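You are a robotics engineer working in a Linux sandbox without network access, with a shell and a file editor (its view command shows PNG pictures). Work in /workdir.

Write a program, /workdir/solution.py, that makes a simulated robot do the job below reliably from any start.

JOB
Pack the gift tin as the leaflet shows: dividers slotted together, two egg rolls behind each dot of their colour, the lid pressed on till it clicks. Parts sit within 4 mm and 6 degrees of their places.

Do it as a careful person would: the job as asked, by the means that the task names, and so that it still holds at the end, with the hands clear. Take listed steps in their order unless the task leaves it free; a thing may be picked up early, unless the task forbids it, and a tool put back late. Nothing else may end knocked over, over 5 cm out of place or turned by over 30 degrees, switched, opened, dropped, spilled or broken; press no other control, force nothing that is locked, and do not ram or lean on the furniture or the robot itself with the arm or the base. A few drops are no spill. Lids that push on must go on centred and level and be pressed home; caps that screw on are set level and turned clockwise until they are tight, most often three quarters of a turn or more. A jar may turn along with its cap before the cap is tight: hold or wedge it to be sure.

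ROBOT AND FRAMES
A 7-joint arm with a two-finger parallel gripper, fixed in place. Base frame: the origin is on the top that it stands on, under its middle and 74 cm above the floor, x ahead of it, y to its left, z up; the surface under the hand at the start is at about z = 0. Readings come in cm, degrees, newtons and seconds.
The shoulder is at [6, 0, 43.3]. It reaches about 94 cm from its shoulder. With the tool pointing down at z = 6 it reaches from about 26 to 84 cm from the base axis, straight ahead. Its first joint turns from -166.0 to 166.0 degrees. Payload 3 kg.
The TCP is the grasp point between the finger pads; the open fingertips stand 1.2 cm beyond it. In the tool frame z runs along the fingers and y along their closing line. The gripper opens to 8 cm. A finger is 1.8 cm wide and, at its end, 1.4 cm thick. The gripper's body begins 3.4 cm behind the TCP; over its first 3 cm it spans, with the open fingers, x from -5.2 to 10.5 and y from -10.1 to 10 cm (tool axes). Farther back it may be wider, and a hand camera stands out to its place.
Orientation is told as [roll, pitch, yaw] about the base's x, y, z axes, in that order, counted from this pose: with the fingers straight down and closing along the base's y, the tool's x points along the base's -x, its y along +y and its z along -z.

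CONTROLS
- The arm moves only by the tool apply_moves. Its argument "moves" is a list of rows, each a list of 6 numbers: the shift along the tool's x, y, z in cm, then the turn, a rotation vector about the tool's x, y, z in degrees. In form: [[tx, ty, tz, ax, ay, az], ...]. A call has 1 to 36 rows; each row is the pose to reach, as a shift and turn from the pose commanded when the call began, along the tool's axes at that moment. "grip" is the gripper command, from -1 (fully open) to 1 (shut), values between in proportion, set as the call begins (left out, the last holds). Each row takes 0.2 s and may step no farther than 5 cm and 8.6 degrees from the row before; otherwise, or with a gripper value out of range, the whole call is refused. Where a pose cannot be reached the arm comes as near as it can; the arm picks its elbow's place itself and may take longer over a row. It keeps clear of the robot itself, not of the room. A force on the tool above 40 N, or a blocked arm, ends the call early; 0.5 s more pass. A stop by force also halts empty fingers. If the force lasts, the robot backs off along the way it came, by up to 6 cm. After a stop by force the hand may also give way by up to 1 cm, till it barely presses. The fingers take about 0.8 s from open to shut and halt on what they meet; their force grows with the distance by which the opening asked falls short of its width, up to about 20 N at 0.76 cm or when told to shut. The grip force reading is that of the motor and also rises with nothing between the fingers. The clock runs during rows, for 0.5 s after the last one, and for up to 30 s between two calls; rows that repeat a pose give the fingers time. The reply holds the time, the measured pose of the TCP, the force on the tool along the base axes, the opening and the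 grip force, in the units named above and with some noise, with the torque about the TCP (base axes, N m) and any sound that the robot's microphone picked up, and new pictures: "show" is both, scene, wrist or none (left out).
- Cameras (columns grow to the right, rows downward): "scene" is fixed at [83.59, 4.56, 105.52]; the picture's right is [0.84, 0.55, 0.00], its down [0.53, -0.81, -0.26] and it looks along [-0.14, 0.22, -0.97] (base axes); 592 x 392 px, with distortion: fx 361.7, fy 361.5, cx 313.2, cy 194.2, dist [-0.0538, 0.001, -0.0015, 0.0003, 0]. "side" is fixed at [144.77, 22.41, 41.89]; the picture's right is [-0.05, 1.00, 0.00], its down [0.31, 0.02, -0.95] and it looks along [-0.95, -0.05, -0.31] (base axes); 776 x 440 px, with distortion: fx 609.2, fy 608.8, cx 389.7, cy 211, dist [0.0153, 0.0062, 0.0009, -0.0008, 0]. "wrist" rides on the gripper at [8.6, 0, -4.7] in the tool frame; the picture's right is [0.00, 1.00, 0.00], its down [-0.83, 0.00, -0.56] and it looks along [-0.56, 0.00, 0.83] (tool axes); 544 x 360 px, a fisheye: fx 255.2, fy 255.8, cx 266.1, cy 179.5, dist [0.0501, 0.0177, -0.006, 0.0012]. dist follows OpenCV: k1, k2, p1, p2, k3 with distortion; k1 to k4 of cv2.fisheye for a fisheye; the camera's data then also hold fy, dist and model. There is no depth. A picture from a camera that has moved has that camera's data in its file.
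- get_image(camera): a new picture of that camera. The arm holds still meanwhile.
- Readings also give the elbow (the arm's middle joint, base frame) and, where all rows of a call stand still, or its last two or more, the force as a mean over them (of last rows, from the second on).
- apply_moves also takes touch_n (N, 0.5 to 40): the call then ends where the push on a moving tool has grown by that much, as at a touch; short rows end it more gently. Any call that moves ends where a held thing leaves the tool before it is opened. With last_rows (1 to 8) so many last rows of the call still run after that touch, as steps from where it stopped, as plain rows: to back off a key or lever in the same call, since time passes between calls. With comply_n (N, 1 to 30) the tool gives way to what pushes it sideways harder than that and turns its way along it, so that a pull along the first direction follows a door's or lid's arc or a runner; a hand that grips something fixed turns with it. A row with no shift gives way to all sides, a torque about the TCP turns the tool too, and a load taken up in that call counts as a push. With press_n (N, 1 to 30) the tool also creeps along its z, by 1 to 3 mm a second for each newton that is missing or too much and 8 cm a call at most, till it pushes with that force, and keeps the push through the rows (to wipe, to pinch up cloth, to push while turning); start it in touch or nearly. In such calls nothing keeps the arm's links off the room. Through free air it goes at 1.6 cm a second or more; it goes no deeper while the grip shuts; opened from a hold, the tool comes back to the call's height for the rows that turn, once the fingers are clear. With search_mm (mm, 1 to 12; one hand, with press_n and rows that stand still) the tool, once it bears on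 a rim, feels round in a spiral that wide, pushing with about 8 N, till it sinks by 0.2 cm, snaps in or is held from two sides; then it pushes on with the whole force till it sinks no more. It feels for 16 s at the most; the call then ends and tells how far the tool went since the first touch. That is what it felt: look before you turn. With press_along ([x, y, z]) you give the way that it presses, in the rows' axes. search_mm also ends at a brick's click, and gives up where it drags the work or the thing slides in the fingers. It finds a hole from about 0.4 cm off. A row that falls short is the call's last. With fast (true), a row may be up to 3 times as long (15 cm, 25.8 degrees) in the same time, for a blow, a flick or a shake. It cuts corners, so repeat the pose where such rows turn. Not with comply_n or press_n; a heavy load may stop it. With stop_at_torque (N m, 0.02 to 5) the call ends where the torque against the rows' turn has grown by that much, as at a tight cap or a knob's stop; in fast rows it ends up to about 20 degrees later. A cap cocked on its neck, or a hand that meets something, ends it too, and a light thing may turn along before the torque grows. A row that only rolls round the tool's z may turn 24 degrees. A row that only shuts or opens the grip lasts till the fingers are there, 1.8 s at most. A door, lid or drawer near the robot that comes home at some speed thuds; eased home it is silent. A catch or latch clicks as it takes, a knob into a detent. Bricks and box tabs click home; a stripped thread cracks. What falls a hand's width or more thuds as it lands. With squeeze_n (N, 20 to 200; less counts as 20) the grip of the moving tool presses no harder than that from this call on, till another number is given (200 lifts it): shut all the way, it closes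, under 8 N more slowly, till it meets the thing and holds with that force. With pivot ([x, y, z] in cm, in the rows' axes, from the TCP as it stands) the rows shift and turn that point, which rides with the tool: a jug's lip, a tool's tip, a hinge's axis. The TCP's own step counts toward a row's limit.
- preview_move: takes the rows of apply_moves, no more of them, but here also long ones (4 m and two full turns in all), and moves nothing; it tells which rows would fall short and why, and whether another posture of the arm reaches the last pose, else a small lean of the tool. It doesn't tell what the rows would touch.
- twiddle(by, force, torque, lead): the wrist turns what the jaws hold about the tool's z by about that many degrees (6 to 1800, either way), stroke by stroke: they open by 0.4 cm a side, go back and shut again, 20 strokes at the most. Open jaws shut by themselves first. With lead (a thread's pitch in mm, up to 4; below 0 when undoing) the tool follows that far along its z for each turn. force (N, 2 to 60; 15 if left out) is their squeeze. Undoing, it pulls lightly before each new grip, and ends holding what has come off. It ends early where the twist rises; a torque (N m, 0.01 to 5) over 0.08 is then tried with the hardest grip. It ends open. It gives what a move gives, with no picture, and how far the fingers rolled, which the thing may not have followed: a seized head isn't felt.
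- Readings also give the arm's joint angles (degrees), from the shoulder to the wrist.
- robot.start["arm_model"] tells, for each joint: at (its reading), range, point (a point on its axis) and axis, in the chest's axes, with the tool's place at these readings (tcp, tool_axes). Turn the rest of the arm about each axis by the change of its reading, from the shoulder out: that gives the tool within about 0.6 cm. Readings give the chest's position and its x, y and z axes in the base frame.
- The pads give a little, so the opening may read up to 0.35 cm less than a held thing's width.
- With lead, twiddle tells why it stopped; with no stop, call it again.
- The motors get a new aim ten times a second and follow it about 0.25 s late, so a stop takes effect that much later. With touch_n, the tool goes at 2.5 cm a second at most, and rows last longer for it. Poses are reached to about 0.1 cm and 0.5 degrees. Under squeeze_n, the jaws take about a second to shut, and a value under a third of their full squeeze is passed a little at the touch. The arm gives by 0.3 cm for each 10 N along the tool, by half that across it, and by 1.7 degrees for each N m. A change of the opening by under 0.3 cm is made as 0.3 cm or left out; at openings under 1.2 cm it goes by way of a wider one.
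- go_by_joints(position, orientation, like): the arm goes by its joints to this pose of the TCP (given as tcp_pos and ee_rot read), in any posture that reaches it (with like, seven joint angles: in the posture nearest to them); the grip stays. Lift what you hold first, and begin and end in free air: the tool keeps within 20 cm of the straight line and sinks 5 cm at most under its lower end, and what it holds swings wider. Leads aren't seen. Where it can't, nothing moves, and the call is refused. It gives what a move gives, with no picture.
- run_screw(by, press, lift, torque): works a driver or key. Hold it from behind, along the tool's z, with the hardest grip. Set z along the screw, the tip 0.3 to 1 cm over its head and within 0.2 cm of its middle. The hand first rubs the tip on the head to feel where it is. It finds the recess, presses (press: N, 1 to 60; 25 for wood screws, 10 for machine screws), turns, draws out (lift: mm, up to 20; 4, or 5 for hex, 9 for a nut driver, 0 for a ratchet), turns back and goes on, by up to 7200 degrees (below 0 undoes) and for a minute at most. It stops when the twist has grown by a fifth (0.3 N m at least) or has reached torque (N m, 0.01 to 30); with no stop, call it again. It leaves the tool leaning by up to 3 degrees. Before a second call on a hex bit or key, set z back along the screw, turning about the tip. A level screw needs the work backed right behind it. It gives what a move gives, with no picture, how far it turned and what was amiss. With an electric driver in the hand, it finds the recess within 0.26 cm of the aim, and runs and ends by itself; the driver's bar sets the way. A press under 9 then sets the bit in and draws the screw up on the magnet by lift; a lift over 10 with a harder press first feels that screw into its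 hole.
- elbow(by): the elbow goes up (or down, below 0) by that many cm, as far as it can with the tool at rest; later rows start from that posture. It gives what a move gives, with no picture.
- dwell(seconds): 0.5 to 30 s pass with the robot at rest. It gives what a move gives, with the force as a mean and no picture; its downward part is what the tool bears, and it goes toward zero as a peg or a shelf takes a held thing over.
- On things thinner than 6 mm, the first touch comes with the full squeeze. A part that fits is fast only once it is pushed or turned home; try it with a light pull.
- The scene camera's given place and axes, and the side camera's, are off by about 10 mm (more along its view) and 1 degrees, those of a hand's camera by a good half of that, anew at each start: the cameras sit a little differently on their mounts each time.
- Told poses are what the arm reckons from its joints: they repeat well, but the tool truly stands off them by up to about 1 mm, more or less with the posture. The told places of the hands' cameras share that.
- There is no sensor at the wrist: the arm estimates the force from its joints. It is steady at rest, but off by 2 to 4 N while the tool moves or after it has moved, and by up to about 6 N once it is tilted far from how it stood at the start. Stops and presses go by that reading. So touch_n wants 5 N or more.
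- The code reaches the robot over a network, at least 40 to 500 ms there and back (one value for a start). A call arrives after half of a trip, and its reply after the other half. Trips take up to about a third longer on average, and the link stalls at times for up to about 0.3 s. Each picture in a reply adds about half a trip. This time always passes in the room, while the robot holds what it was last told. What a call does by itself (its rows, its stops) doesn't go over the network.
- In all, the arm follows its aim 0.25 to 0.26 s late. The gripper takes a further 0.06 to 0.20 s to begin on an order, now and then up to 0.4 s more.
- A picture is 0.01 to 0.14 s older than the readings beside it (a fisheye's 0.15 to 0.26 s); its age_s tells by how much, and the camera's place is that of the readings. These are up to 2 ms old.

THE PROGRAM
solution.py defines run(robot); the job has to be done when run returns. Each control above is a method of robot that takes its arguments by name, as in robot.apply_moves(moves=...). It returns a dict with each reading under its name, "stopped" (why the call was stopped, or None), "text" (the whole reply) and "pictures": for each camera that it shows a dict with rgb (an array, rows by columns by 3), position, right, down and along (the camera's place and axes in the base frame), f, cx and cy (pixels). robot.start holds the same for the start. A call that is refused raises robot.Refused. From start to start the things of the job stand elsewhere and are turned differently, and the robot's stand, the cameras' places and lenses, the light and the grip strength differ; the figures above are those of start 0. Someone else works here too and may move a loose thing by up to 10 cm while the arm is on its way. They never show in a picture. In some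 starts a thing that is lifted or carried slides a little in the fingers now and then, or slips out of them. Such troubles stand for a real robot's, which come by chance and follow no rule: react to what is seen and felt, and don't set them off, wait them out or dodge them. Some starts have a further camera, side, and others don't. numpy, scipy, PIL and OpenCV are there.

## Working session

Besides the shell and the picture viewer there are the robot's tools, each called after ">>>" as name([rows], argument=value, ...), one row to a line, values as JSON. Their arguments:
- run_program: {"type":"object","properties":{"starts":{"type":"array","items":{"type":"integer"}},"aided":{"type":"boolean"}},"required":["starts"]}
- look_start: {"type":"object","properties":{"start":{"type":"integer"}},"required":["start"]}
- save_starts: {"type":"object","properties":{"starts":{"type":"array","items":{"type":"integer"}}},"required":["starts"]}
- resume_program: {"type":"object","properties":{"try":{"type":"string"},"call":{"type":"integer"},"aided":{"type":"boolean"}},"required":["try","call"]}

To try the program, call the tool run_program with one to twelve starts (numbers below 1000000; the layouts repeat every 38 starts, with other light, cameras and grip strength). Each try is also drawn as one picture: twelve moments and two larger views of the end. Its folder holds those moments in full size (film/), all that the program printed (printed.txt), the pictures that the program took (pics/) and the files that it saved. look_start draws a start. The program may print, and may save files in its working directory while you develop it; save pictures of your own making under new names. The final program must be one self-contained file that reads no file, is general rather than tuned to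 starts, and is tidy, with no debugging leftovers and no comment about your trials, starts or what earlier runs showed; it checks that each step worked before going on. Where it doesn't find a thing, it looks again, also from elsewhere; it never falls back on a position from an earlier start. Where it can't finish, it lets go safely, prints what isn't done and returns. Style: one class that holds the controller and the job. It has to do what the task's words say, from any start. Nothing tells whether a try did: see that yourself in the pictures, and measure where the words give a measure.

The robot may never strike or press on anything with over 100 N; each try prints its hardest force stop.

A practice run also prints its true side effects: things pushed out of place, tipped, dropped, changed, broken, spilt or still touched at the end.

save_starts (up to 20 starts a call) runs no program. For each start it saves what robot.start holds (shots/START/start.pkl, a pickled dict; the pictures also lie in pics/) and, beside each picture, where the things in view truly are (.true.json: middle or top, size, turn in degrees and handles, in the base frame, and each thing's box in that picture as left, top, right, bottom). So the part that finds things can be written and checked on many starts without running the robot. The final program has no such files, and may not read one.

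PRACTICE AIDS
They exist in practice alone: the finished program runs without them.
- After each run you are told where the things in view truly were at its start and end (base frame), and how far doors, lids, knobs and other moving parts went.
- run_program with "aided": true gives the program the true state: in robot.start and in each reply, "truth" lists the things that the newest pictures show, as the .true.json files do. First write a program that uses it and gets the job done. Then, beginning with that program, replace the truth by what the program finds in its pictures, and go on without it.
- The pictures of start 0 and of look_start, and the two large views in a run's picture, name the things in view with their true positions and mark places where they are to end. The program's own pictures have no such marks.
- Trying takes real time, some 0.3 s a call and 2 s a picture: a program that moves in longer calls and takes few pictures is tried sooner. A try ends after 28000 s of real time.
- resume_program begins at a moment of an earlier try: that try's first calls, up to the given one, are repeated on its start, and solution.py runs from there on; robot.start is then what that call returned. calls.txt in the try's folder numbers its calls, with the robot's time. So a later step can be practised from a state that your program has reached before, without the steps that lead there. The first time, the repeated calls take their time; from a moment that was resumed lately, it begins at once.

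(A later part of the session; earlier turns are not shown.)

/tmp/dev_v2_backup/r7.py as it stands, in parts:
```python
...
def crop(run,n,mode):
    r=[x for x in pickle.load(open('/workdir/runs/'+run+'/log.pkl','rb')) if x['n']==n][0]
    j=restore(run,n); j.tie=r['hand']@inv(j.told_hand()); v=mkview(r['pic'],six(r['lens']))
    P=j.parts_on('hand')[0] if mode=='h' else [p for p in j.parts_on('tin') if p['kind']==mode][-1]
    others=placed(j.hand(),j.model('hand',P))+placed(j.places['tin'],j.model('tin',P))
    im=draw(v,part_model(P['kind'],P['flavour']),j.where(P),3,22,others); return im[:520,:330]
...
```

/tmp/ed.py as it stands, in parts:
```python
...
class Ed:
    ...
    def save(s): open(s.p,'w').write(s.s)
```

>>> run_program(starts=[159,160,161,162,163,164,165,166,167,168,169,189])

```text
start 159: the program ran to its end; ended at 697 s after 482 calls; force stops 0; side effects: none; picture: runs/043_start159/film.png
truly, at the start (base frame, cm): long divider middle [28.0, 33.2, 5.1], turned 5.0 degrees; short divider middle [22.5, 24.1, 5.1], turned 95.0 degrees; short divider middle [26.7, 24.5, 5.1], turned 95.0 degrees; short divider middle [30.8, 24.9, 5.1], turned 95.0 degrees; short divider middle [35.0, 25.3, 5.1], turned 95.0 degrees; plain egg roll middle [80.3, 19.1, 5.1], turned -120.0 degrees; plain egg roll middle [73.7, 16.7, 5.1], turned -73.0 degrees; cocoa egg roll middle [85.6, 9.9, 5.1], turned -26.0 degrees; cocoa egg roll middle [72.4, 23.7, 5.1], turned 21.0 degrees; green tea egg roll middle [69.7, 19.0, 5.1], turned 68.0 degrees; green tea egg roll middle [84.3, 16.8, 5.1], turned 115.0 degrees; strawberry egg roll middle [77.6, 14.5, 5.1], turned 162.0 degrees; strawberry egg roll middle [88.3, 14.5, 5.1], turned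 -151.0 degrees; black sesame egg roll middle [76.4, 21.4, 5.1], turned -104.0 degrees; black sesame egg roll middle [81.6, 12.2, 5.1], turned -57.0 degrees; gift tin lid middle [30.7, 48.3, 2.2], turned 21.0 degrees
truly, at the end (base frame, cm): long divider middle [53.0, 26.8, 5.4], turned 0.0 degrees; short divider middle [57.0, 26.8, 5.4], turned 91.0 degrees; short divider middle [54.3, 26.8, 5.4], turned 90.0 degrees; short divider middle [51.7, 26.8, 5.4], turned 90.0 degrees; short divider middle [49.0, 26.8, 5.4], turned 90.0 degrees; plain egg roll middle [47.7, 28.1, 5.8], turned -30.0 degrees; plain egg roll middle [47.8, 25.5, 5.8], turned -105.0 degrees; cocoa egg roll middle [50.4, 25.5, 5.8], turned -72.0 degrees; cocoa egg roll middle [50.4, 28.1, 5.8], turned 65.0 degrees; green tea egg roll middle [53.0, 25.6, 5.8], turned 97.0 degrees; green tea egg roll middle [53.0, 28.1, 5.8], turned 90.0 degrees; strawberry egg roll middle [55.8, 25.5, 5.8], turned -135.0 degrees; strawberry egg roll middle [55.6, 28.1, 5.8], turned 135.0 degrees; black sesame egg roll middle [58.3, 28.2, 5.8], turned -119.0 degrees; black sesame egg roll middle [58.4, 25.5, 5.8], turned 4.0 degrees; gift tin lid middle [53.1, 26.8, 8.5], turned 0.0 degrees

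start 160: the program ran to its end; ended at 777 s after 498 calls; force stops 0; side effects: none; picture: runs/043_start160/film.png
truly, at the start (base frame, cm): long divider middle [28.3, 15.8, 5.1], turned -17.0 degrees; short divider middle [19.7, 9.5, 5.1], turned 73.0 degrees; short divider middle [23.8, 8.3, 5.1], turned 73.0 degrees; short divider middle [27.8, 7.1, 5.1], turned 73.0 degrees; short divider middle [31.8, 5.9, 5.1], turned 73.0 degrees; plain egg roll middle [77.1, 22.5, 5.1], turned -83.0 degrees; plain egg roll middle [73.2, 16.6, 5.1], turned -36.0 degrees; cocoa egg roll middle [86.9, 18.3, 5.1], turned 11.0 degrees; cocoa egg roll middle [68.0, 21.4, 5.1], turned 58.0 degrees; green tea egg roll middle [68.7, 16.0, 5.1], turned 105.0 degrees; green tea egg roll middle [81.7, 23.1, 5.1], turned 152.0 degrees; strawberry egg roll middle [77.8, 17.2, 5.1], turned -161.0 degrees; strawberry egg roll middle [86.3, 23.7, 5.1], turned -114.0 degrees; black sesame egg roll middle [72.6, 22.0, 5.1], turned -67.0 degrees; black sesame egg roll middle [82.4, 17.7, 5.1], turned -20.0 degrees; gift tin lid middle [34.2, 36.0, 2.2], turned 20.0 degrees
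truly, at the end (base frame, cm): long divider middle [48.1, 21.8, 5.4], turned 0.0 degrees; short divider middle [52.1, 21.8, 5.4], turned 90.0 degrees; short divider middle [49.4, 21.8, 5.4], turned 90.0 degrees; short divider middle [46.8, 21.9, 5.4], turned 90.0 degrees; short divider middle [44.2, 21.9, 5.4], turned 90.0 degrees; plain egg roll middle [42.8, 20.5, 5.8], turned -15.0 degrees; plain egg roll middle [42.8, 23.1, 5.8], turned 17.0 degrees; cocoa egg roll middle [45.5, 23.0, 5.8], turned -100.0 degrees; cocoa egg roll middle [45.4, 20.5, 5.8], turned 21.0 degrees; green tea egg roll middle [48.1, 23.0, 5.8], turned 83.0 degrees; green tea egg roll middle [48.1, 20.6, 5.8], turned 85.0 degrees; strawberry egg roll middle [50.7, 23.1, 5.8], turned -93.0 degrees; strawberry egg roll middle [50.8, 20.5, 5.8], turned 134.0 degrees; black sesame egg roll middle [53.3, 20.5, 5.8], turned -105.0 degrees; black sesame egg roll middle [53.3, 23.1, 5.8], turned -74.0 degrees; gift tin lid middle [48.1, 21.8, 8.5], turned 0.0 degrees

start 161: the program ran to its end; ended at 826 s after 477 calls; force stops 0; side effects: none; picture: runs/043_start161/film.png
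truly, at the start (base frame, cm): long divider middle [29.3, 19.2, 5.1], turned 10.0 degrees; short divider middle [24.6, 9.7, 5.1], turned 100.0 degrees; short divider middle [28.7, 10.5, 5.1], turned 100.0 degrees; short divider middle [32.9, 11.2, 5.1], turned 100.0 degrees; short divider middle [37.0, 12.0, 5.1], turned 100.0 degrees; plain egg roll middle [79.4, 20.8, 5.1], turned -122.0 degrees; plain egg roll middle [72.7, 18.6, 5.1], turned -75.0 degrees; cocoa egg roll middle [84.4, 11.4, 5.1], turned -28.0 degrees; cocoa egg roll middle [71.6, 25.6, 5.1], turned 19.0 degrees; green tea egg roll middle [68.7, 21.0, 5.1], turned 66.0 degrees; green tea egg roll middle [83.3, 18.4, 5.1], turned 113.0 degrees; strawberry egg roll middle [76.6, 16.2, 5.1], turned 160.0 degrees; strawberry egg roll middle [87.2, 16.0, 5.1], turned -153.0 degrees; black sesame egg roll middle [75.5, 23.2, 5.1], turned -106.0 degrees; black sesame egg roll middle [80.5, 13.8, 5.1], turned -59.0 degrees; gift tin lid middle [25.2, 41.1, 2.2], turned -26.0 degrees
truly, at the end (base frame, cm): long divider middle [53.1, 26.9, 5.4], turned 0.0 degrees; short divider middle [57.0, 26.9, 5.4], turned 90.0 degrees; short divider middle [54.4, 26.9, 5.4], turned 90.0 degrees; short divider middle [51.7, 26.9, 5.4], turned 89.0 degrees; short divider middle [49.1, 26.9, 5.4], turned 90.0 degrees; plain egg roll middle [47.8, 28.1, 5.8], turned -135.0 degrees; plain egg roll middle [47.7, 25.5, 5.8], turned -14.0 degrees; cocoa egg roll middle [50.4, 25.5, 5.8], turned -70.0 degrees; cocoa egg roll middle [50.4, 28.1, 5.8], turned -8.0 degrees; green tea egg roll middle [53.1, 25.6, 5.8], turned 98.0 degrees; green tea egg roll middle [53.0, 28.1, 5.8], turned 86.0 degrees; strawberry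 egg roll middle [55.7, 25.6, 5.8], turned -151.0 degrees; strawberry egg roll middle [55.6, 28.1, 5.8], turned -180.0 degrees; black sesame egg roll middle [58.4, 28.1, 5.8], turned -119.0 degrees; black sesame egg roll middle [58.4, 25.6, 5.8], turned 4.0 degrees; gift tin lid middle [53.1, 26.9, 8.4], turned 0.0 degrees

start 162: the program ran to its end; ended at 887 s after 484 calls; force stops 0; side effects: none; picture: runs/043_start162/film.png
truly, at the start (base frame, cm): long divider middle [27.4, 26.1, 5.1], turned 37.0 degrees; short divider middle [27.4, 15.5, 5.1], turned 127.0 degrees; short divider middle [30.8, 18.0, 5.1], turned 127.0 degrees; short divider middle [34.2, 20.5, 5.1], turned 127.0 degrees; short divider middle [37.6, 23.0, 5.1], turned 127.0 degrees; plain egg roll middle [77.6, 31.6, 5.1], turned -93.0 degrees; plain egg roll middle [72.6, 26.5, 5.1], turned -46.0 degrees; cocoa egg roll middle [86.4, 25.7, 5.1], turned 1.0 degrees; cocoa egg roll middle [68.4, 32.2, 5.1], turned 48.0 degrees; green tea egg roll middle [68.1, 26.8, 5.1], turned 95.0 degrees; green tea egg roll middle [82.2, 31.4, 5.1], turned 142.0 degrees; strawberry egg roll middle [77.2, 26.3, 5.1], turned -171.0 degrees; strawberry egg roll middle [86.7, 31.1, 5.1], turned -124.0 degrees; black sesame egg roll middle [73.0, 31.9, 5.1], turned -77.0 degrees; black sesame egg roll middle [81.8, 26.0, 5.1], turned -30.0 degrees; gift tin lid middle [31.1, 46.8, 2.2], turned -7.0 degrees
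truly, at the end (base frame, cm): long divider middle [53.1, 26.8, 5.4], turned 1.0 degrees; short divider middle [57.0, 26.9, 5.4], turned 90.0 degrees; short divider middle [54.5, 26.8, 5.4], turned 90.0 degrees; short divider middle [51.7, 26.8, 5.4], turned 90.0 degrees; short divider middle [49.1, 26.8, 5.4], turned -89.0 degrees; plain egg roll middle [47.7, 25.6, 5.8], turned -150.0 degrees; plain egg roll middle [47.8, 28.1, 5.8], turned 17.0 degrees; cocoa egg roll middle [50.4, 28.2, 5.8], turned -100.0 degrees; cocoa egg roll middle [50.4, 25.5, 5.8], turned 6.0 degrees; green tea egg roll middle [53.0, 28.1, 5.8], turned 129.0 degrees; green tea egg roll middle [53.1, 25.6, 5.8], turned 55.0 degrees; strawberry egg roll middle [55.7, 28.1, 5.8], turned 147.0 degrees; strawberry egg roll middle [55.7, 25.6, 5.8], turned 120.0 degrees; black sesame egg roll middle [58.3, 25.6, 5.8], turned -45.0 degrees; black sesame egg roll middle [58.4, 28.1, 5.8], turned -71.0 degrees; gift tin lid middle [53.1, 26.9, 8.5], turned 0.0 degrees

start 163: the program ran to its end; ended at 742 s after 475 calls; force stops 0; side effects: none; picture: runs/043_start163/film.png
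truly, at the start (base frame, cm): long divider middle [29.9, 59.8, 5.1], turned -116.0 degrees; short divider middle [25.1, 69.2, 5.1], turned -26.0 degrees; short divider middle [23.2, 65.5, 5.1], turned -26.0 degrees; short divider middle [21.4, 61.7, 5.1], turned -26.0 degrees; short divider middle [19.5, 57.9, 5.1], turned -26.0 degrees; plain egg roll middle [34.2, 5.4, 5.1], turned 152.0 degrees; plain egg roll middle [31.6, 12.0, 5.1], turned -161.0 degrees; cocoa egg roll middle [25.2, -0.2, 5.1], turned -114.0 degrees; cocoa egg roll middle [38.5, 13.5, 5.1], turned -67.0 degrees; green tea egg roll middle [33.7, 16.1, 5.1], turned -20.0 degrees; green tea egg roll middle [32.1, 1.3, 5.1], turned 27.0 degrees; strawberry egg roll middle [29.4, 7.9, 5.1], turned 74.0 degrees; strawberry egg roll middle [29.9, -2.7, 5.1], turned 121.0 degrees; black sesame egg roll middle [36.4, 9.5, 5.1], turned 168.0 degrees; black sesame egg roll middle [27.3, 3.8, 5.1], turned -145.0 degrees; gift tin lid middle [41.1, 58.9, 2.2], turned -87.0 degrees
truly, at the end (base frame, cm): long divider middle [26.9, 37.0, 5.4], turned -90.0 degrees; short divider middle [26.9, 41.0, 5.4], turned 0.0 degrees; short divider middle [26.9, 38.3, 5.4], turned 0.0 degrees; short divider middle [26.9, 35.7, 5.4], turned 0.0 degrees; short divider middle [26.9, 33.0, 5.4], turned 0.0 degrees; plain egg roll middle [28.2, 42.2, 5.8], turned -165.0 degrees; plain egg roll middle [25.5, 42.2, 5.8], turned -118.0 degrees; cocoa egg roll middle [25.6, 39.6, 5.8], turned -60.0 degrees; cocoa egg roll middle [28.2, 39.6, 5.8], turned -39.0 degrees; green tea egg roll middle [25.6, 37.0, 5.8], turned 8.0 degrees; green tea egg roll middle [28.3, 37.1, 5.8], turned 70.0 degrees; strawberry egg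 roll middle [25.6, 34.4, 5.8], turned 87.0 degrees; strawberry egg roll middle [28.2, 34.4, 5.8], turned 179.0 degrees; black sesame egg roll middle [28.2, 31.6, 5.8], turned -165.0 degrees; black sesame egg roll middle [25.7, 31.6, 5.8], turned -117.0 degrees; gift tin lid middle [26.9, 37.0, 8.5], turned -90.0 degrees

start 164: the program ran to its end; ended at 834 s after 501 calls; force stops 0; side effects: none; picture: runs/043_start164/film.png
truly, at the start (base frame, cm): long divider middle [27.3, 19.5, 5.1], turned -2.0 degrees; short divider middle [20.8, 11.2, 5.1], turned 88.0 degrees; short divider middle [25.0, 11.1, 5.1], turned 88.0 degrees; short divider middle [29.2, 11.0, 5.1], turned 88.0 degrees; short divider middle [33.4, 10.8, 5.1], turned 88.0 degrees; plain egg roll middle [77.9, 31.2, 5.1], turned -94.0 degrees; plain egg roll middle [72.9, 26.1, 5.1], turned -47.0 degrees; cocoa egg roll middle [86.7, 25.2, 5.1], turned 0.0 degrees; cocoa egg roll middle [68.7, 31.8, 5.1], turned 47.0 degrees; green tea egg roll middle [68.3, 26.4, 5.1], turned 94.0 degrees; green tea egg roll middle [82.5, 30.9, 5.1], turned 141.0 degrees; strawberry egg roll middle [77.5, 25.8, 5.1], turned -172.0 degrees; strawberry egg roll middle [87.0, 30.6, 5.1], turned -125.0 degrees; black sesame egg roll middle [73.3, 31.5, 5.1], turned -78.0 degrees; black sesame egg roll middle [82.1, 25.5, 5.1], turned -31.0 degrees; gift tin lid middle [36.6, 31.0, 2.2], turned 0.0 degrees
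truly, at the end (base frame, cm): long divider middle [48.1, 21.9, 5.4], turned 0.0 degrees; short divider middle [52.1, 21.9, 5.4], turned 90.0 degrees; short divider middle [49.4, 21.8, 5.4], turned 90.0 degrees; short divider middle [46.8, 21.9, 5.4], turned 90.0 degrees; short divider middle [44.1, 21.9, 5.4], turned 90.0 degrees; plain egg roll middle [42.8, 20.5, 5.8], turned -120.0 degrees; plain egg roll middle [42.8, 23.1, 5.8], turned -13.0 degrees; cocoa egg roll middle [45.4, 23.1, 5.8], turned -115.0 degrees; cocoa egg roll middle [45.5, 20.5, 5.8], turned 96.0 degrees; green tea egg roll middle [48.1, 23.1, 5.8], turned 68.0 degrees; green tea egg roll middle [48.1, 20.5, 5.8], turned 40.0 degrees; strawberry egg roll middle [50.7, 23.1, 5.8], turned -108.0 degrees; strawberry egg roll middle [50.8, 20.5, 5.8], turned 105.0 degrees; black sesame egg roll middle [53.3, 20.4, 5.8], turned -104.0 degrees; black sesame egg roll middle [53.4, 23.1, 5.8], turned -86.0 degrees; gift tin lid middle [48.1, 21.8, 8.5], turned 0.0 degrees

start 165: the program ran to its end; ended at 731 s after 481 calls; force stops 0; side effects: none; picture: runs/043_start165/film.png
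truly, at the start (base frame, cm): long divider middle [27.2, 58.7, 5.1], turned -112.0 degrees; short divider middle [21.7, 67.7, 5.1], turned -22.0 degrees; short divider middle [20.1, 63.8, 5.1], turned -22.0 degrees; short divider middle [18.5, 60.0, 5.1], turned -22.0 degrees; short divider middle [17.0, 56.1, 5.1], turned -22.0 degrees; plain egg roll middle [35.9, 11.1, 5.1], turned -179.0 degrees; plain egg roll middle [30.5, 15.6, 5.1], turned -132.0 degrees; cocoa egg roll middle [30.6, 1.8, 5.1], turned -85.0 degrees; cocoa egg roll middle [35.8, 20.3, 5.1], turned -38.0 degrees; green tea egg roll middle [30.4, 20.2, 5.1], turned 9.0 degrees; green tea egg roll middle [36.0, 6.5, 5.1], turned 56.0 degrees; strawberry egg roll middle [30.5, 11.0, 5.1], turned 103.0 degrees; strawberry egg roll middle [36.0, 1.9, 5.1], turned 150.0 degrees; black sesame egg roll middle [35.9, 15.7, 5.1], turned -163.0 degrees; black sesame egg roll middle [30.6, 6.4, 5.1], turned -116.0 degrees; gift tin lid middle [40.4, 64.2, 2.2], turned -77.0 degrees
truly, at the end (base frame, cm): long divider middle [26.9, 37.0, 5.4], turned -90.0 degrees; short divider middle [26.8, 41.0, 5.4], turned 0.0 degrees; short divider middle [26.9, 38.4, 5.4], turned 0.0 degrees; short divider middle [26.8, 35.7, 5.4], turned 0.0 degrees; short divider middle [26.9, 33.0, 5.4], turned -1.0 degrees; plain egg roll middle [28.2, 42.3, 5.8], turned -165.0 degrees; plain egg roll middle [25.6, 42.3, 5.8], turned -103.0 degrees; cocoa egg roll middle [25.6, 39.7, 5.8], turned 4.0 degrees; cocoa egg roll middle [28.2, 39.7, 5.8], turned -9.0 degrees; green tea egg roll middle [25.6, 37.0, 5.8], turned 38.0 degrees; green tea egg roll middle [28.2, 37.0, 5.8], turned 102.0 degrees; strawberry egg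 roll middle [25.7, 34.4, 5.8], turned 147.0 degrees; strawberry egg roll middle [28.2, 34.3, 5.8], turned -167.0 degrees; black sesame egg roll middle [28.2, 31.7, 5.8], turned -149.0 degrees; black sesame egg roll middle [25.6, 31.7, 5.8], turned -72.0 degrees; gift tin lid middle [26.9, 37.1, 8.4], turned -90.0 degrees

start 166: the program ran to its end; ended at 747 s after 489 calls; force stops 0; side effects: none; picture: runs/043_start166/film.png
truly, at the start (base frame, cm): long divider middle [28.3, 32.8, 5.1], turned 5.0 degrees; short divider middle [22.9, 23.7, 5.1], turned 95.0 degrees; short divider middle [27.1, 24.1, 5.1], turned 95.0 degrees; short divider middle [31.2, 24.5, 5.1], turned 95.0 degrees; short divider middle [35.4, 24.9, 5.1], turned 95.0 degrees; plain egg roll middle [77.8, 17.7, 5.1], turned -95.0 degrees; plain egg roll middle [72.8, 12.7, 5.1], turned -48.0 degrees; cocoa egg roll middle [86.6, 11.6, 5.1], turned -1.0 degrees; cocoa egg roll middle [68.7, 18.5, 5.1], turned 46.0 degrees; green tea egg roll middle [68.2, 13.1, 5.1], turned 93.0 degrees; green tea egg roll middle [82.4, 17.3, 5.1], turned 140.0 degrees; strawberry egg roll middle [77.4, 12.3, 5.1], turned -173.0 degrees; strawberry egg roll middle [87.0, 16.9, 5.1], turned -126.0 degrees; black sesame egg roll middle [73.3, 18.1, 5.1], turned -79.0 degrees; black sesame egg roll middle [82.0, 11.9, 5.1], turned -32.0 degrees; gift tin lid middle [28.8, 41.4, 2.2], turned 2.0 degrees
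truly, at the end (base frame, cm): long divider middle [53.1, 26.7, 5.4], turned 0.0 degrees; short divider middle [57.1, 26.8, 5.4], turned 91.0 degrees; short divider middle [54.4, 26.8, 5.4], turned 90.0 degrees; short divider middle [51.7, 26.7, 5.4], turned 90.0 degrees; short divider middle [49.1, 26.8, 5.4], turned 90.0 degrees; plain egg roll middle [47.7, 25.5, 5.8], turned -105.0 degrees; plain egg roll middle [47.8, 28.1, 5.8], turned 17.0 degrees; cocoa egg roll middle [50.4, 28.1, 5.8], turned -40.0 degrees; cocoa egg roll middle [50.4, 25.5, 5.8], turned 36.0 degrees; green tea egg roll middle [53.0, 28.1, 5.8], turned 128.0 degrees; green tea egg roll middle [53.0, 25.5, 5.8], turned 100.0 degrees; strawberry egg roll middle [55.7, 28.2, 5.8], turned -122.0 degrees; strawberry egg roll middle [55.7, 25.6, 5.8], turned -166.0 degrees; black sesame egg roll middle [58.4, 25.4, 5.8], turned -44.0 degrees; black sesame egg roll middle [58.4, 28.1, 5.8], turned 33.0 degrees; gift tin lid middle [53.1, 26.7, 8.4], turned 0.0 degrees

start 167: the program ran to its end; ended at 896 s after 484 calls; force stops 0; side effects: none; picture: runs/043_start167/film.png
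truly, at the start (base frame, cm): long divider middle [25.3, 60.8, 5.1], turned -107.0 degrees; short divider middle [19.1, 69.4, 5.1], turned -17.0 degrees; short divider middle [17.8, 65.4, 5.1], turned -17.0 degrees; short divider middle [16.6, 61.4, 5.1], turned -17.0 degrees; short divider middle [15.3, 57.4, 5.1], turned -17.0 degrees; plain egg roll middle [35.2, 12.8, 5.1], turned -168.0 degrees; plain egg roll middle [28.9, 16.2, 5.1], turned -121.0 degrees; cocoa egg roll middle [31.8, 2.7, 5.1], turned -74.0 degrees; cocoa egg roll middle [33.3, 21.8, 5.1], turned -27.0 degrees; green tea egg roll middle [28.0, 20.7, 5.1], turned 20.0 degrees; green tea egg roll middle [36.1, 8.3, 5.1], turned 67.0 degrees; strawberry egg roll middle [29.9, 11.7, 5.1], turned 114.0 degrees; strawberry egg roll middle [37.1, 3.8, 5.1], turned 161.0 degrees; black sesame egg roll middle [34.2, 17.3, 5.1], turned -152.0 degrees; black sesame egg roll middle [30.8, 7.2, 5.1], turned -105.0 degrees; gift tin lid middle [38.1, 54.5, 2.2], turned -58.0 degrees
truly, at the end (base frame, cm): long divider middle [26.9, 37.1, 5.4], turned -90.0 degrees; short divider middle [26.9, 41.1, 5.4], turned 0.0 degrees; short divider middle [26.9, 38.4, 5.4], turned 0.0 degrees; short divider middle [26.9, 35.8, 5.4], turned 0.0 degrees; short divider middle [27.0, 33.1, 5.4], turned 0.0 degrees; plain egg roll middle [28.2, 42.4, 5.8], turned -180.0 degrees; plain egg roll middle [25.6, 42.3, 5.8], turned -88.0 degrees; cocoa egg roll middle [25.6, 39.6, 5.8], turned 4.0 degrees; cocoa egg roll middle [28.1, 39.7, 5.8], turned -25.0 degrees; green tea egg roll middle [25.6, 37.0, 5.8], turned 38.0 degrees; green tea egg roll middle [28.1, 37.0, 5.8], turned 86.0 degrees; strawberry egg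 roll middle [25.5, 34.3, 5.8], turned 147.0 degrees; strawberry egg roll middle [28.2, 34.3, 5.8], turned -150.0 degrees; black sesame egg roll middle [28.2, 31.7, 5.8], turned -149.0 degrees; black sesame egg roll middle [25.6, 31.7, 5.8], turned -72.0 degrees; gift tin lid middle [26.9, 37.0, 8.4], turned -90.0 degrees

start 168: the program ran to its end; ended at 895 s after 517 calls; force stops 0; side effects: none; picture: runs/043_start168/film.png
truly, at the start (base frame, cm): long divider middle [26.0, 59.0, 5.1], turned -87.0 degrees; short divider middle [17.3, 64.9, 5.1], turned 3.0 degrees; short divider middle [17.4, 60.7, 5.1], turned 3.0 degrees; short divider middle [17.6, 56.5, 5.1], turned 3.0 degrees; short divider middle [17.8, 52.3, 5.1], turned 3.0 degrees; plain egg roll middle [33.2, 8.0, 5.1], turned 158.0 degrees; plain egg roll middle [29.9, 14.3, 5.1], turned -155.0 degrees; cocoa egg roll middle [24.7, 1.5, 5.1], turned -108.0 degrees; cocoa egg roll middle [36.7, 16.5, 5.1], turned -61.0 degrees; green tea egg roll middle [31.7, 18.6, 5.1], turned -14.0 degrees; green tea egg roll middle [31.4, 3.8, 5.1], turned 33.0 degrees; strawberry egg roll middle [28.2, 10.1, 5.1], turned 80.0 degrees; strawberry egg roll middle [29.7, -0.5, 5.1], turned 127.0 degrees; black sesame egg roll middle [34.9, 12.3, 5.1], turned 174.0 degrees; black sesame egg roll middle [26.4, 5.8, 5.1], turned -139.0 degrees; gift tin lid middle [44.5, 62.2, 2.2], turned -93.0 degrees
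truly, at the end (base frame, cm): long divider middle [26.9, 37.1, 5.4], turned -90.0 degrees; short divider middle [26.9, 41.0, 5.4], turned 0.0 degrees; short divider middle [26.9, 38.5, 5.4], turned -1.0 degrees; short divider middle [26.9, 35.8, 5.4], turned 0.0 degrees; short divider middle [26.9, 33.2, 5.4], turned 0.0 degrees; plain egg roll middle [28.2, 42.4, 5.8], turned -165.0 degrees; plain egg roll middle [25.7, 42.4, 5.8], turned -133.0 degrees; cocoa egg roll middle [25.6, 39.8, 5.8], turned -56.0 degrees; cocoa egg roll middle [28.2, 39.9, 5.8], turned -39.0 degrees; green tea egg roll middle [25.6, 37.1, 5.8], turned 8.0 degrees; green tea egg roll middle [28.2, 37.1, 5.8], turned 70.0 degrees; strawberry egg roll middle [25.6, 34.4, 5.8], turned 87.0 degrees; strawberry egg roll middle [28.2, 34.5, 5.8], turned 179.0 degrees; black sesame egg roll middle [28.2, 31.7, 5.8], turned -166.0 degrees; black sesame egg roll middle [25.7, 31.8, 5.8], turned -103.0 degrees; gift tin lid middle [26.9, 37.1, 8.4], turned -91.0 degrees

start 169: the program ran to its end; ended at 934 s after 499 calls; force stops 0; side effects: none; picture: runs/043_start169/film.png
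truly, at the start (base frame, cm): long divider middle [28.6, 27.0, 5.1], turned 7.0 degrees; short divider middle [23.4, 17.8, 5.1], turned 97.0 degrees; short divider middle [27.5, 18.3, 5.1], turned 97.0 degrees; short divider middle [31.7, 18.9, 5.1], turned 97.0 degrees; short divider middle [35.9, 19.4, 5.1], turned 97.0 degrees; plain egg roll middle [82.0, 18.8, 5.1], turned -102.0 degrees; plain egg roll middle [76.4, 14.5, 5.1], turned -55.0 degrees; cocoa egg roll middle [89.9, 11.6, 5.1], turned -8.0 degrees; cocoa egg roll middle [73.1, 20.8, 5.1], turned 39.0 degrees; green tea egg roll middle [71.9, 15.5, 5.1], turned 86.0 degrees; green tea egg roll middle [86.5, 17.8, 5.1], turned 133.0 degrees; strawberry egg roll middle [80.9, 13.5, 5.1], turned 180.0 degrees; strawberry egg roll middle [91.0, 16.9, 5.1], turned -133.0 degrees; black sesame egg roll middle [77.5, 19.8, 5.1], turned -86.0 degrees; black sesame egg roll middle [85.4, 12.6, 5.1], turned -39.0 degrees; gift tin lid middle [33.1, 39.8, 2.2], turned 21.0 degrees
truly, at the end (base frame, cm): long divider middle [53.1, 26.8, 5.4], turned 0.0 degrees; short divider middle [57.0, 26.8, 5.4], turned 90.0 degrees; short divider middle [54.4, 26.8, 5.4], turned 90.0 degrees; short divider middle [51.7, 26.8, 5.4], turned 90.0 degrees; short divider middle [49.1, 26.8, 5.4], turned 89.0 degrees; plain egg roll middle [47.8, 28.1, 5.8], turned -75.0 degrees; plain egg roll middle [47.8, 25.4, 5.8], turned -43.0 degrees; cocoa egg roll middle [50.4, 25.6, 5.8], turned -101.0 degrees; cocoa egg roll middle [50.4, 28.1, 5.8], turned 81.0 degrees; green tea egg roll middle [53.1, 25.4, 5.8], turned 129.0 degrees; green tea egg roll middle [53.1, 28.1, 5.8], turned 70.0 degrees; strawberry egg roll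 middle [55.7, 25.5, 5.8], turned -107.0 degrees; strawberry egg roll middle [55.7, 28.1, 5.8], turned 119.0 degrees; black sesame egg roll middle [58.3, 28.1, 5.8], turned -104.0 degrees; black sesame egg roll middle [58.4, 25.5, 5.8], turned -72.0 degrees; gift tin lid middle [53.1, 26.8, 8.5], turned 0.0 degrees

start 189: the program ran to its end; ended at 833 s after 503 calls; force stops 0; side effects: none; picture: runs/043_start189/film.png
truly, at the start (base frame, cm): long divider middle [25.2, 28.8, 5.1], turned 3.0 degrees; short divider middle [19.3, 20.0, 5.1], turned 93.0 degrees; short divider middle [23.5, 20.2, 5.1], turned 93.0 degrees; short divider middle [27.7, 20.4, 5.1], turned 93.0 degrees; short divider middle [31.9, 20.6, 5.1], turned 93.0 degrees; plain egg roll middle [77.5, 25.3, 5.1], turned -58.0 degrees; plain egg roll middle [76.5, 18.2, 5.1], turned -11.0 degrees; cocoa egg roll middle [88.2, 25.6, 5.1], turned 36.0 degrees; cocoa egg roll middle [69.7, 20.3, 5.1], turned 83.0 degrees; green tea egg roll middle [72.6, 15.8, 5.1], turned 130.0 degrees; green tea egg roll middle [81.4, 27.7, 5.1], turned 177.0 degrees; strawberry egg roll middle [80.4, 20.7, 5.1], turned -136.0 degrees; strawberry egg roll middle [85.3, 30.2, 5.1], turned -89.0 degrees; black sesame egg roll middle [73.6, 22.8, 5.1], turned -42.0 degrees; black sesame egg roll middle [84.3, 23.2, 5.1], turned 5.0 degrees; gift tin lid middle [24.2, 37.9, 2.2], turned 0.0 degrees
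truly, at the end (base frame, cm): long divider middle [48.1, 21.8, 5.4], turned 0.0 degrees; short divider middle [52.1, 21.8, 5.4], turned 90.0 degrees; short divider middle [49.4, 21.8, 5.4], turned 91.0 degrees; short divider middle [46.7, 21.8, 5.4], turned 90.0 degrees; short divider middle [44.1, 21.8, 5.4], turned 90.0 degrees; plain egg roll middle [42.7, 20.5, 5.8], turned 30.0 degrees; plain egg roll middle [42.7, 23.3, 5.8], turned 17.0 degrees; cocoa egg roll middle [45.3, 23.1, 5.8], turned -101.0 degrees; cocoa egg roll middle [45.4, 20.5, 5.8], turned 142.0 degrees; green tea egg roll middle [48.0, 23.2, 5.8], turned 112.0 degrees; green tea egg roll middle [48.1, 20.5, 5.8], turned 115.0 degrees; strawberry egg roll middle [50.7, 23.2, 5.8], turned 178.0 degrees; strawberry egg roll middle [50.6, 20.5, 5.8], turned 149.0 degrees; black sesame egg roll middle [53.3, 20.5, 5.8], turned -75.0 degrees; black sesame egg roll middle [53.2, 23.3, 5.8], turned -75.0 degrees; gift tin lid middle [48.1, 21.8, 8.4], turned 0.0 degrees
```

```bash
cd /workdir; for d in runs/043_start*; do echo "$d printed: [$(cat $d/printed.txt | head -c 300)] clicks: $(grep -ci click $d/calls.txt) thuds: $(grep -ci thud $d/calls.txt)"; done; ls runs/043_start159 runs/043_start159/film; head -3 runs/043_start159/calls.txt; tail -8 runs/043_start159/calls.txt
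```

```text
runs/043_start159 printed: [] clicks: 0 thuds: 0
runs/043_start160 printed: [] clicks: 0 thuds: 0
runs/043_start161 printed: [] clicks: 0 thuds: 0
runs/043_start162 printed: [] clicks: 0 thuds: 0
runs/043_start163 printed: [] clicks: 0 thuds: 0
runs/043_start164 printed: [] clicks: 0 thuds: 0
runs/043_start165 printed: [] clicks: 0 thuds: 0
runs/043_start166 printed: [] clicks: 0 thuds: 0
runs/043_start167 printed: [] clicks: 0 thuds: 0
runs/043_start168 printed: [] clicks: 0 thuds: 0
runs/043_start169 printed: [] clicks: 0 thuds: 0
runs/043_start189 printed: [] clicks: 0 thuds: 0
runs/043_start159:
calls.txt
film
film.png
pics
printed.txt
solution.py

runs/043_start159/film:
00_0s.png
01_35s.png
02_73s.png
03_98s.png
04_122s.png
05_172s.png
06_215s.png
07_297s.png
08_371s.png
09_459s.png
10_629s.png
11_697s.png
1 0.1 s get_image
2 21.1 s go_by_joints
3 21.9 s apply_moves
475 686.5 s apply_moves
476 687.5 s go_by_joints
477 687.6 s preview_move
478 688.3 s apply_moves
479 689.5 s apply_moves
480 694.4 s apply_moves
481 696.0 s apply_moves
482 697.3 s apply_moves
```

View /workdir/runs/043_start189/film.png

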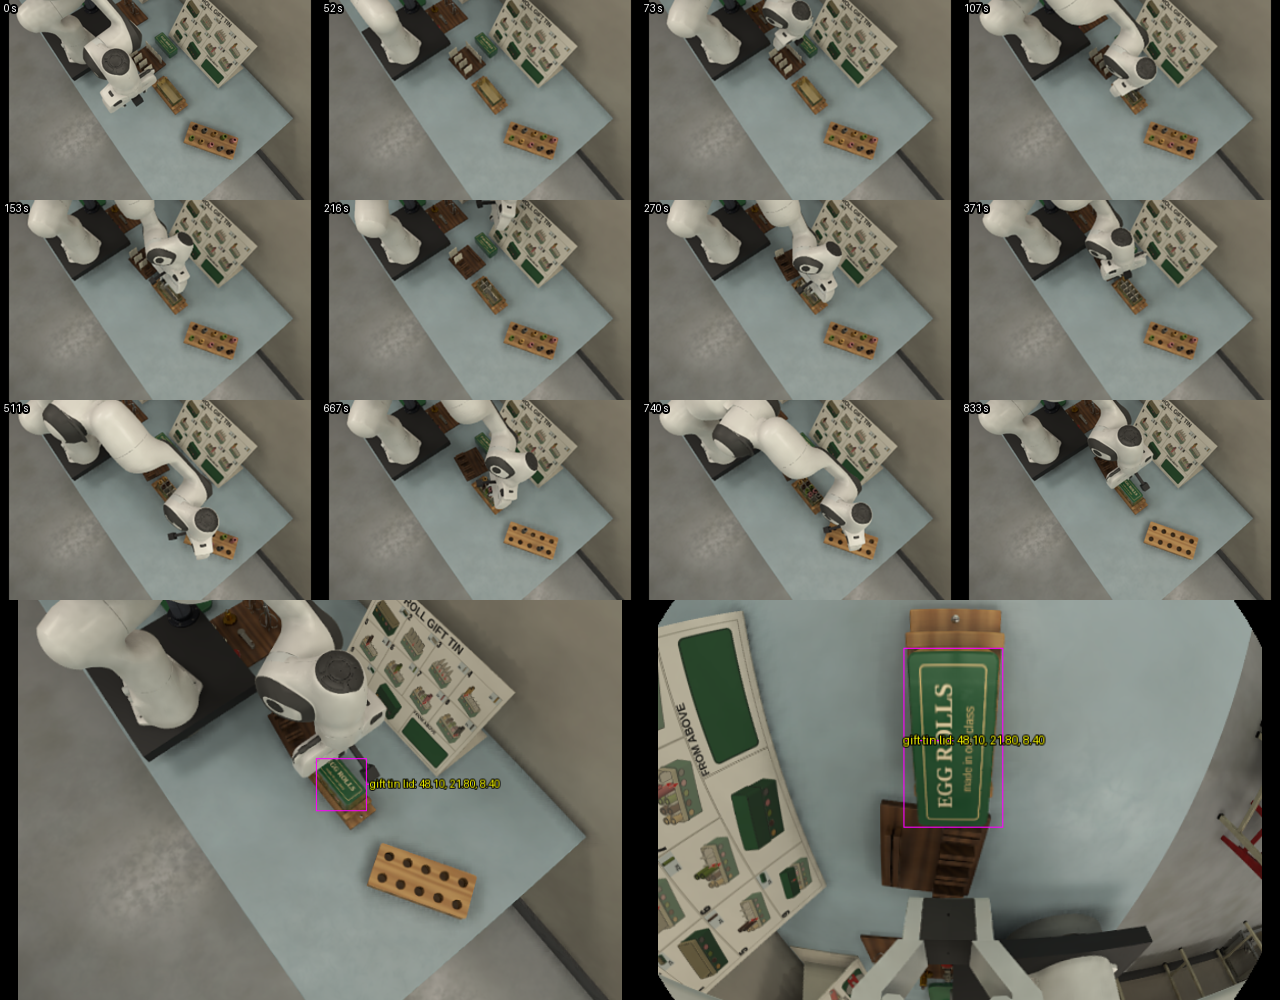

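```bash
cd /workdir; cat > /tmp/ends.py <<'E'
import sys,glob
from PIL import Image, ImageDraw
fs=sorted(glob.glob(f'runs/{sys.argv[1]}_start*/film.png'))
W=Image.new('RGB',(4*420,3*270))
for k,f in enumerate(fs):
    im=Image.open(f).convert('RGB'); w,h=im.size
    c=im.crop((w//2,600,w,h)).resize((420,270)); ImageDraw.Draw(c).text((4,4),f.split('/')[1],fill='red')
    W.paste(c,(k%4*420,k//4*270))
W.save(f'v/ends_{sys.argv[1]}.png')
E
python /tmp/ends.py 043
```

```text
(no output)
```

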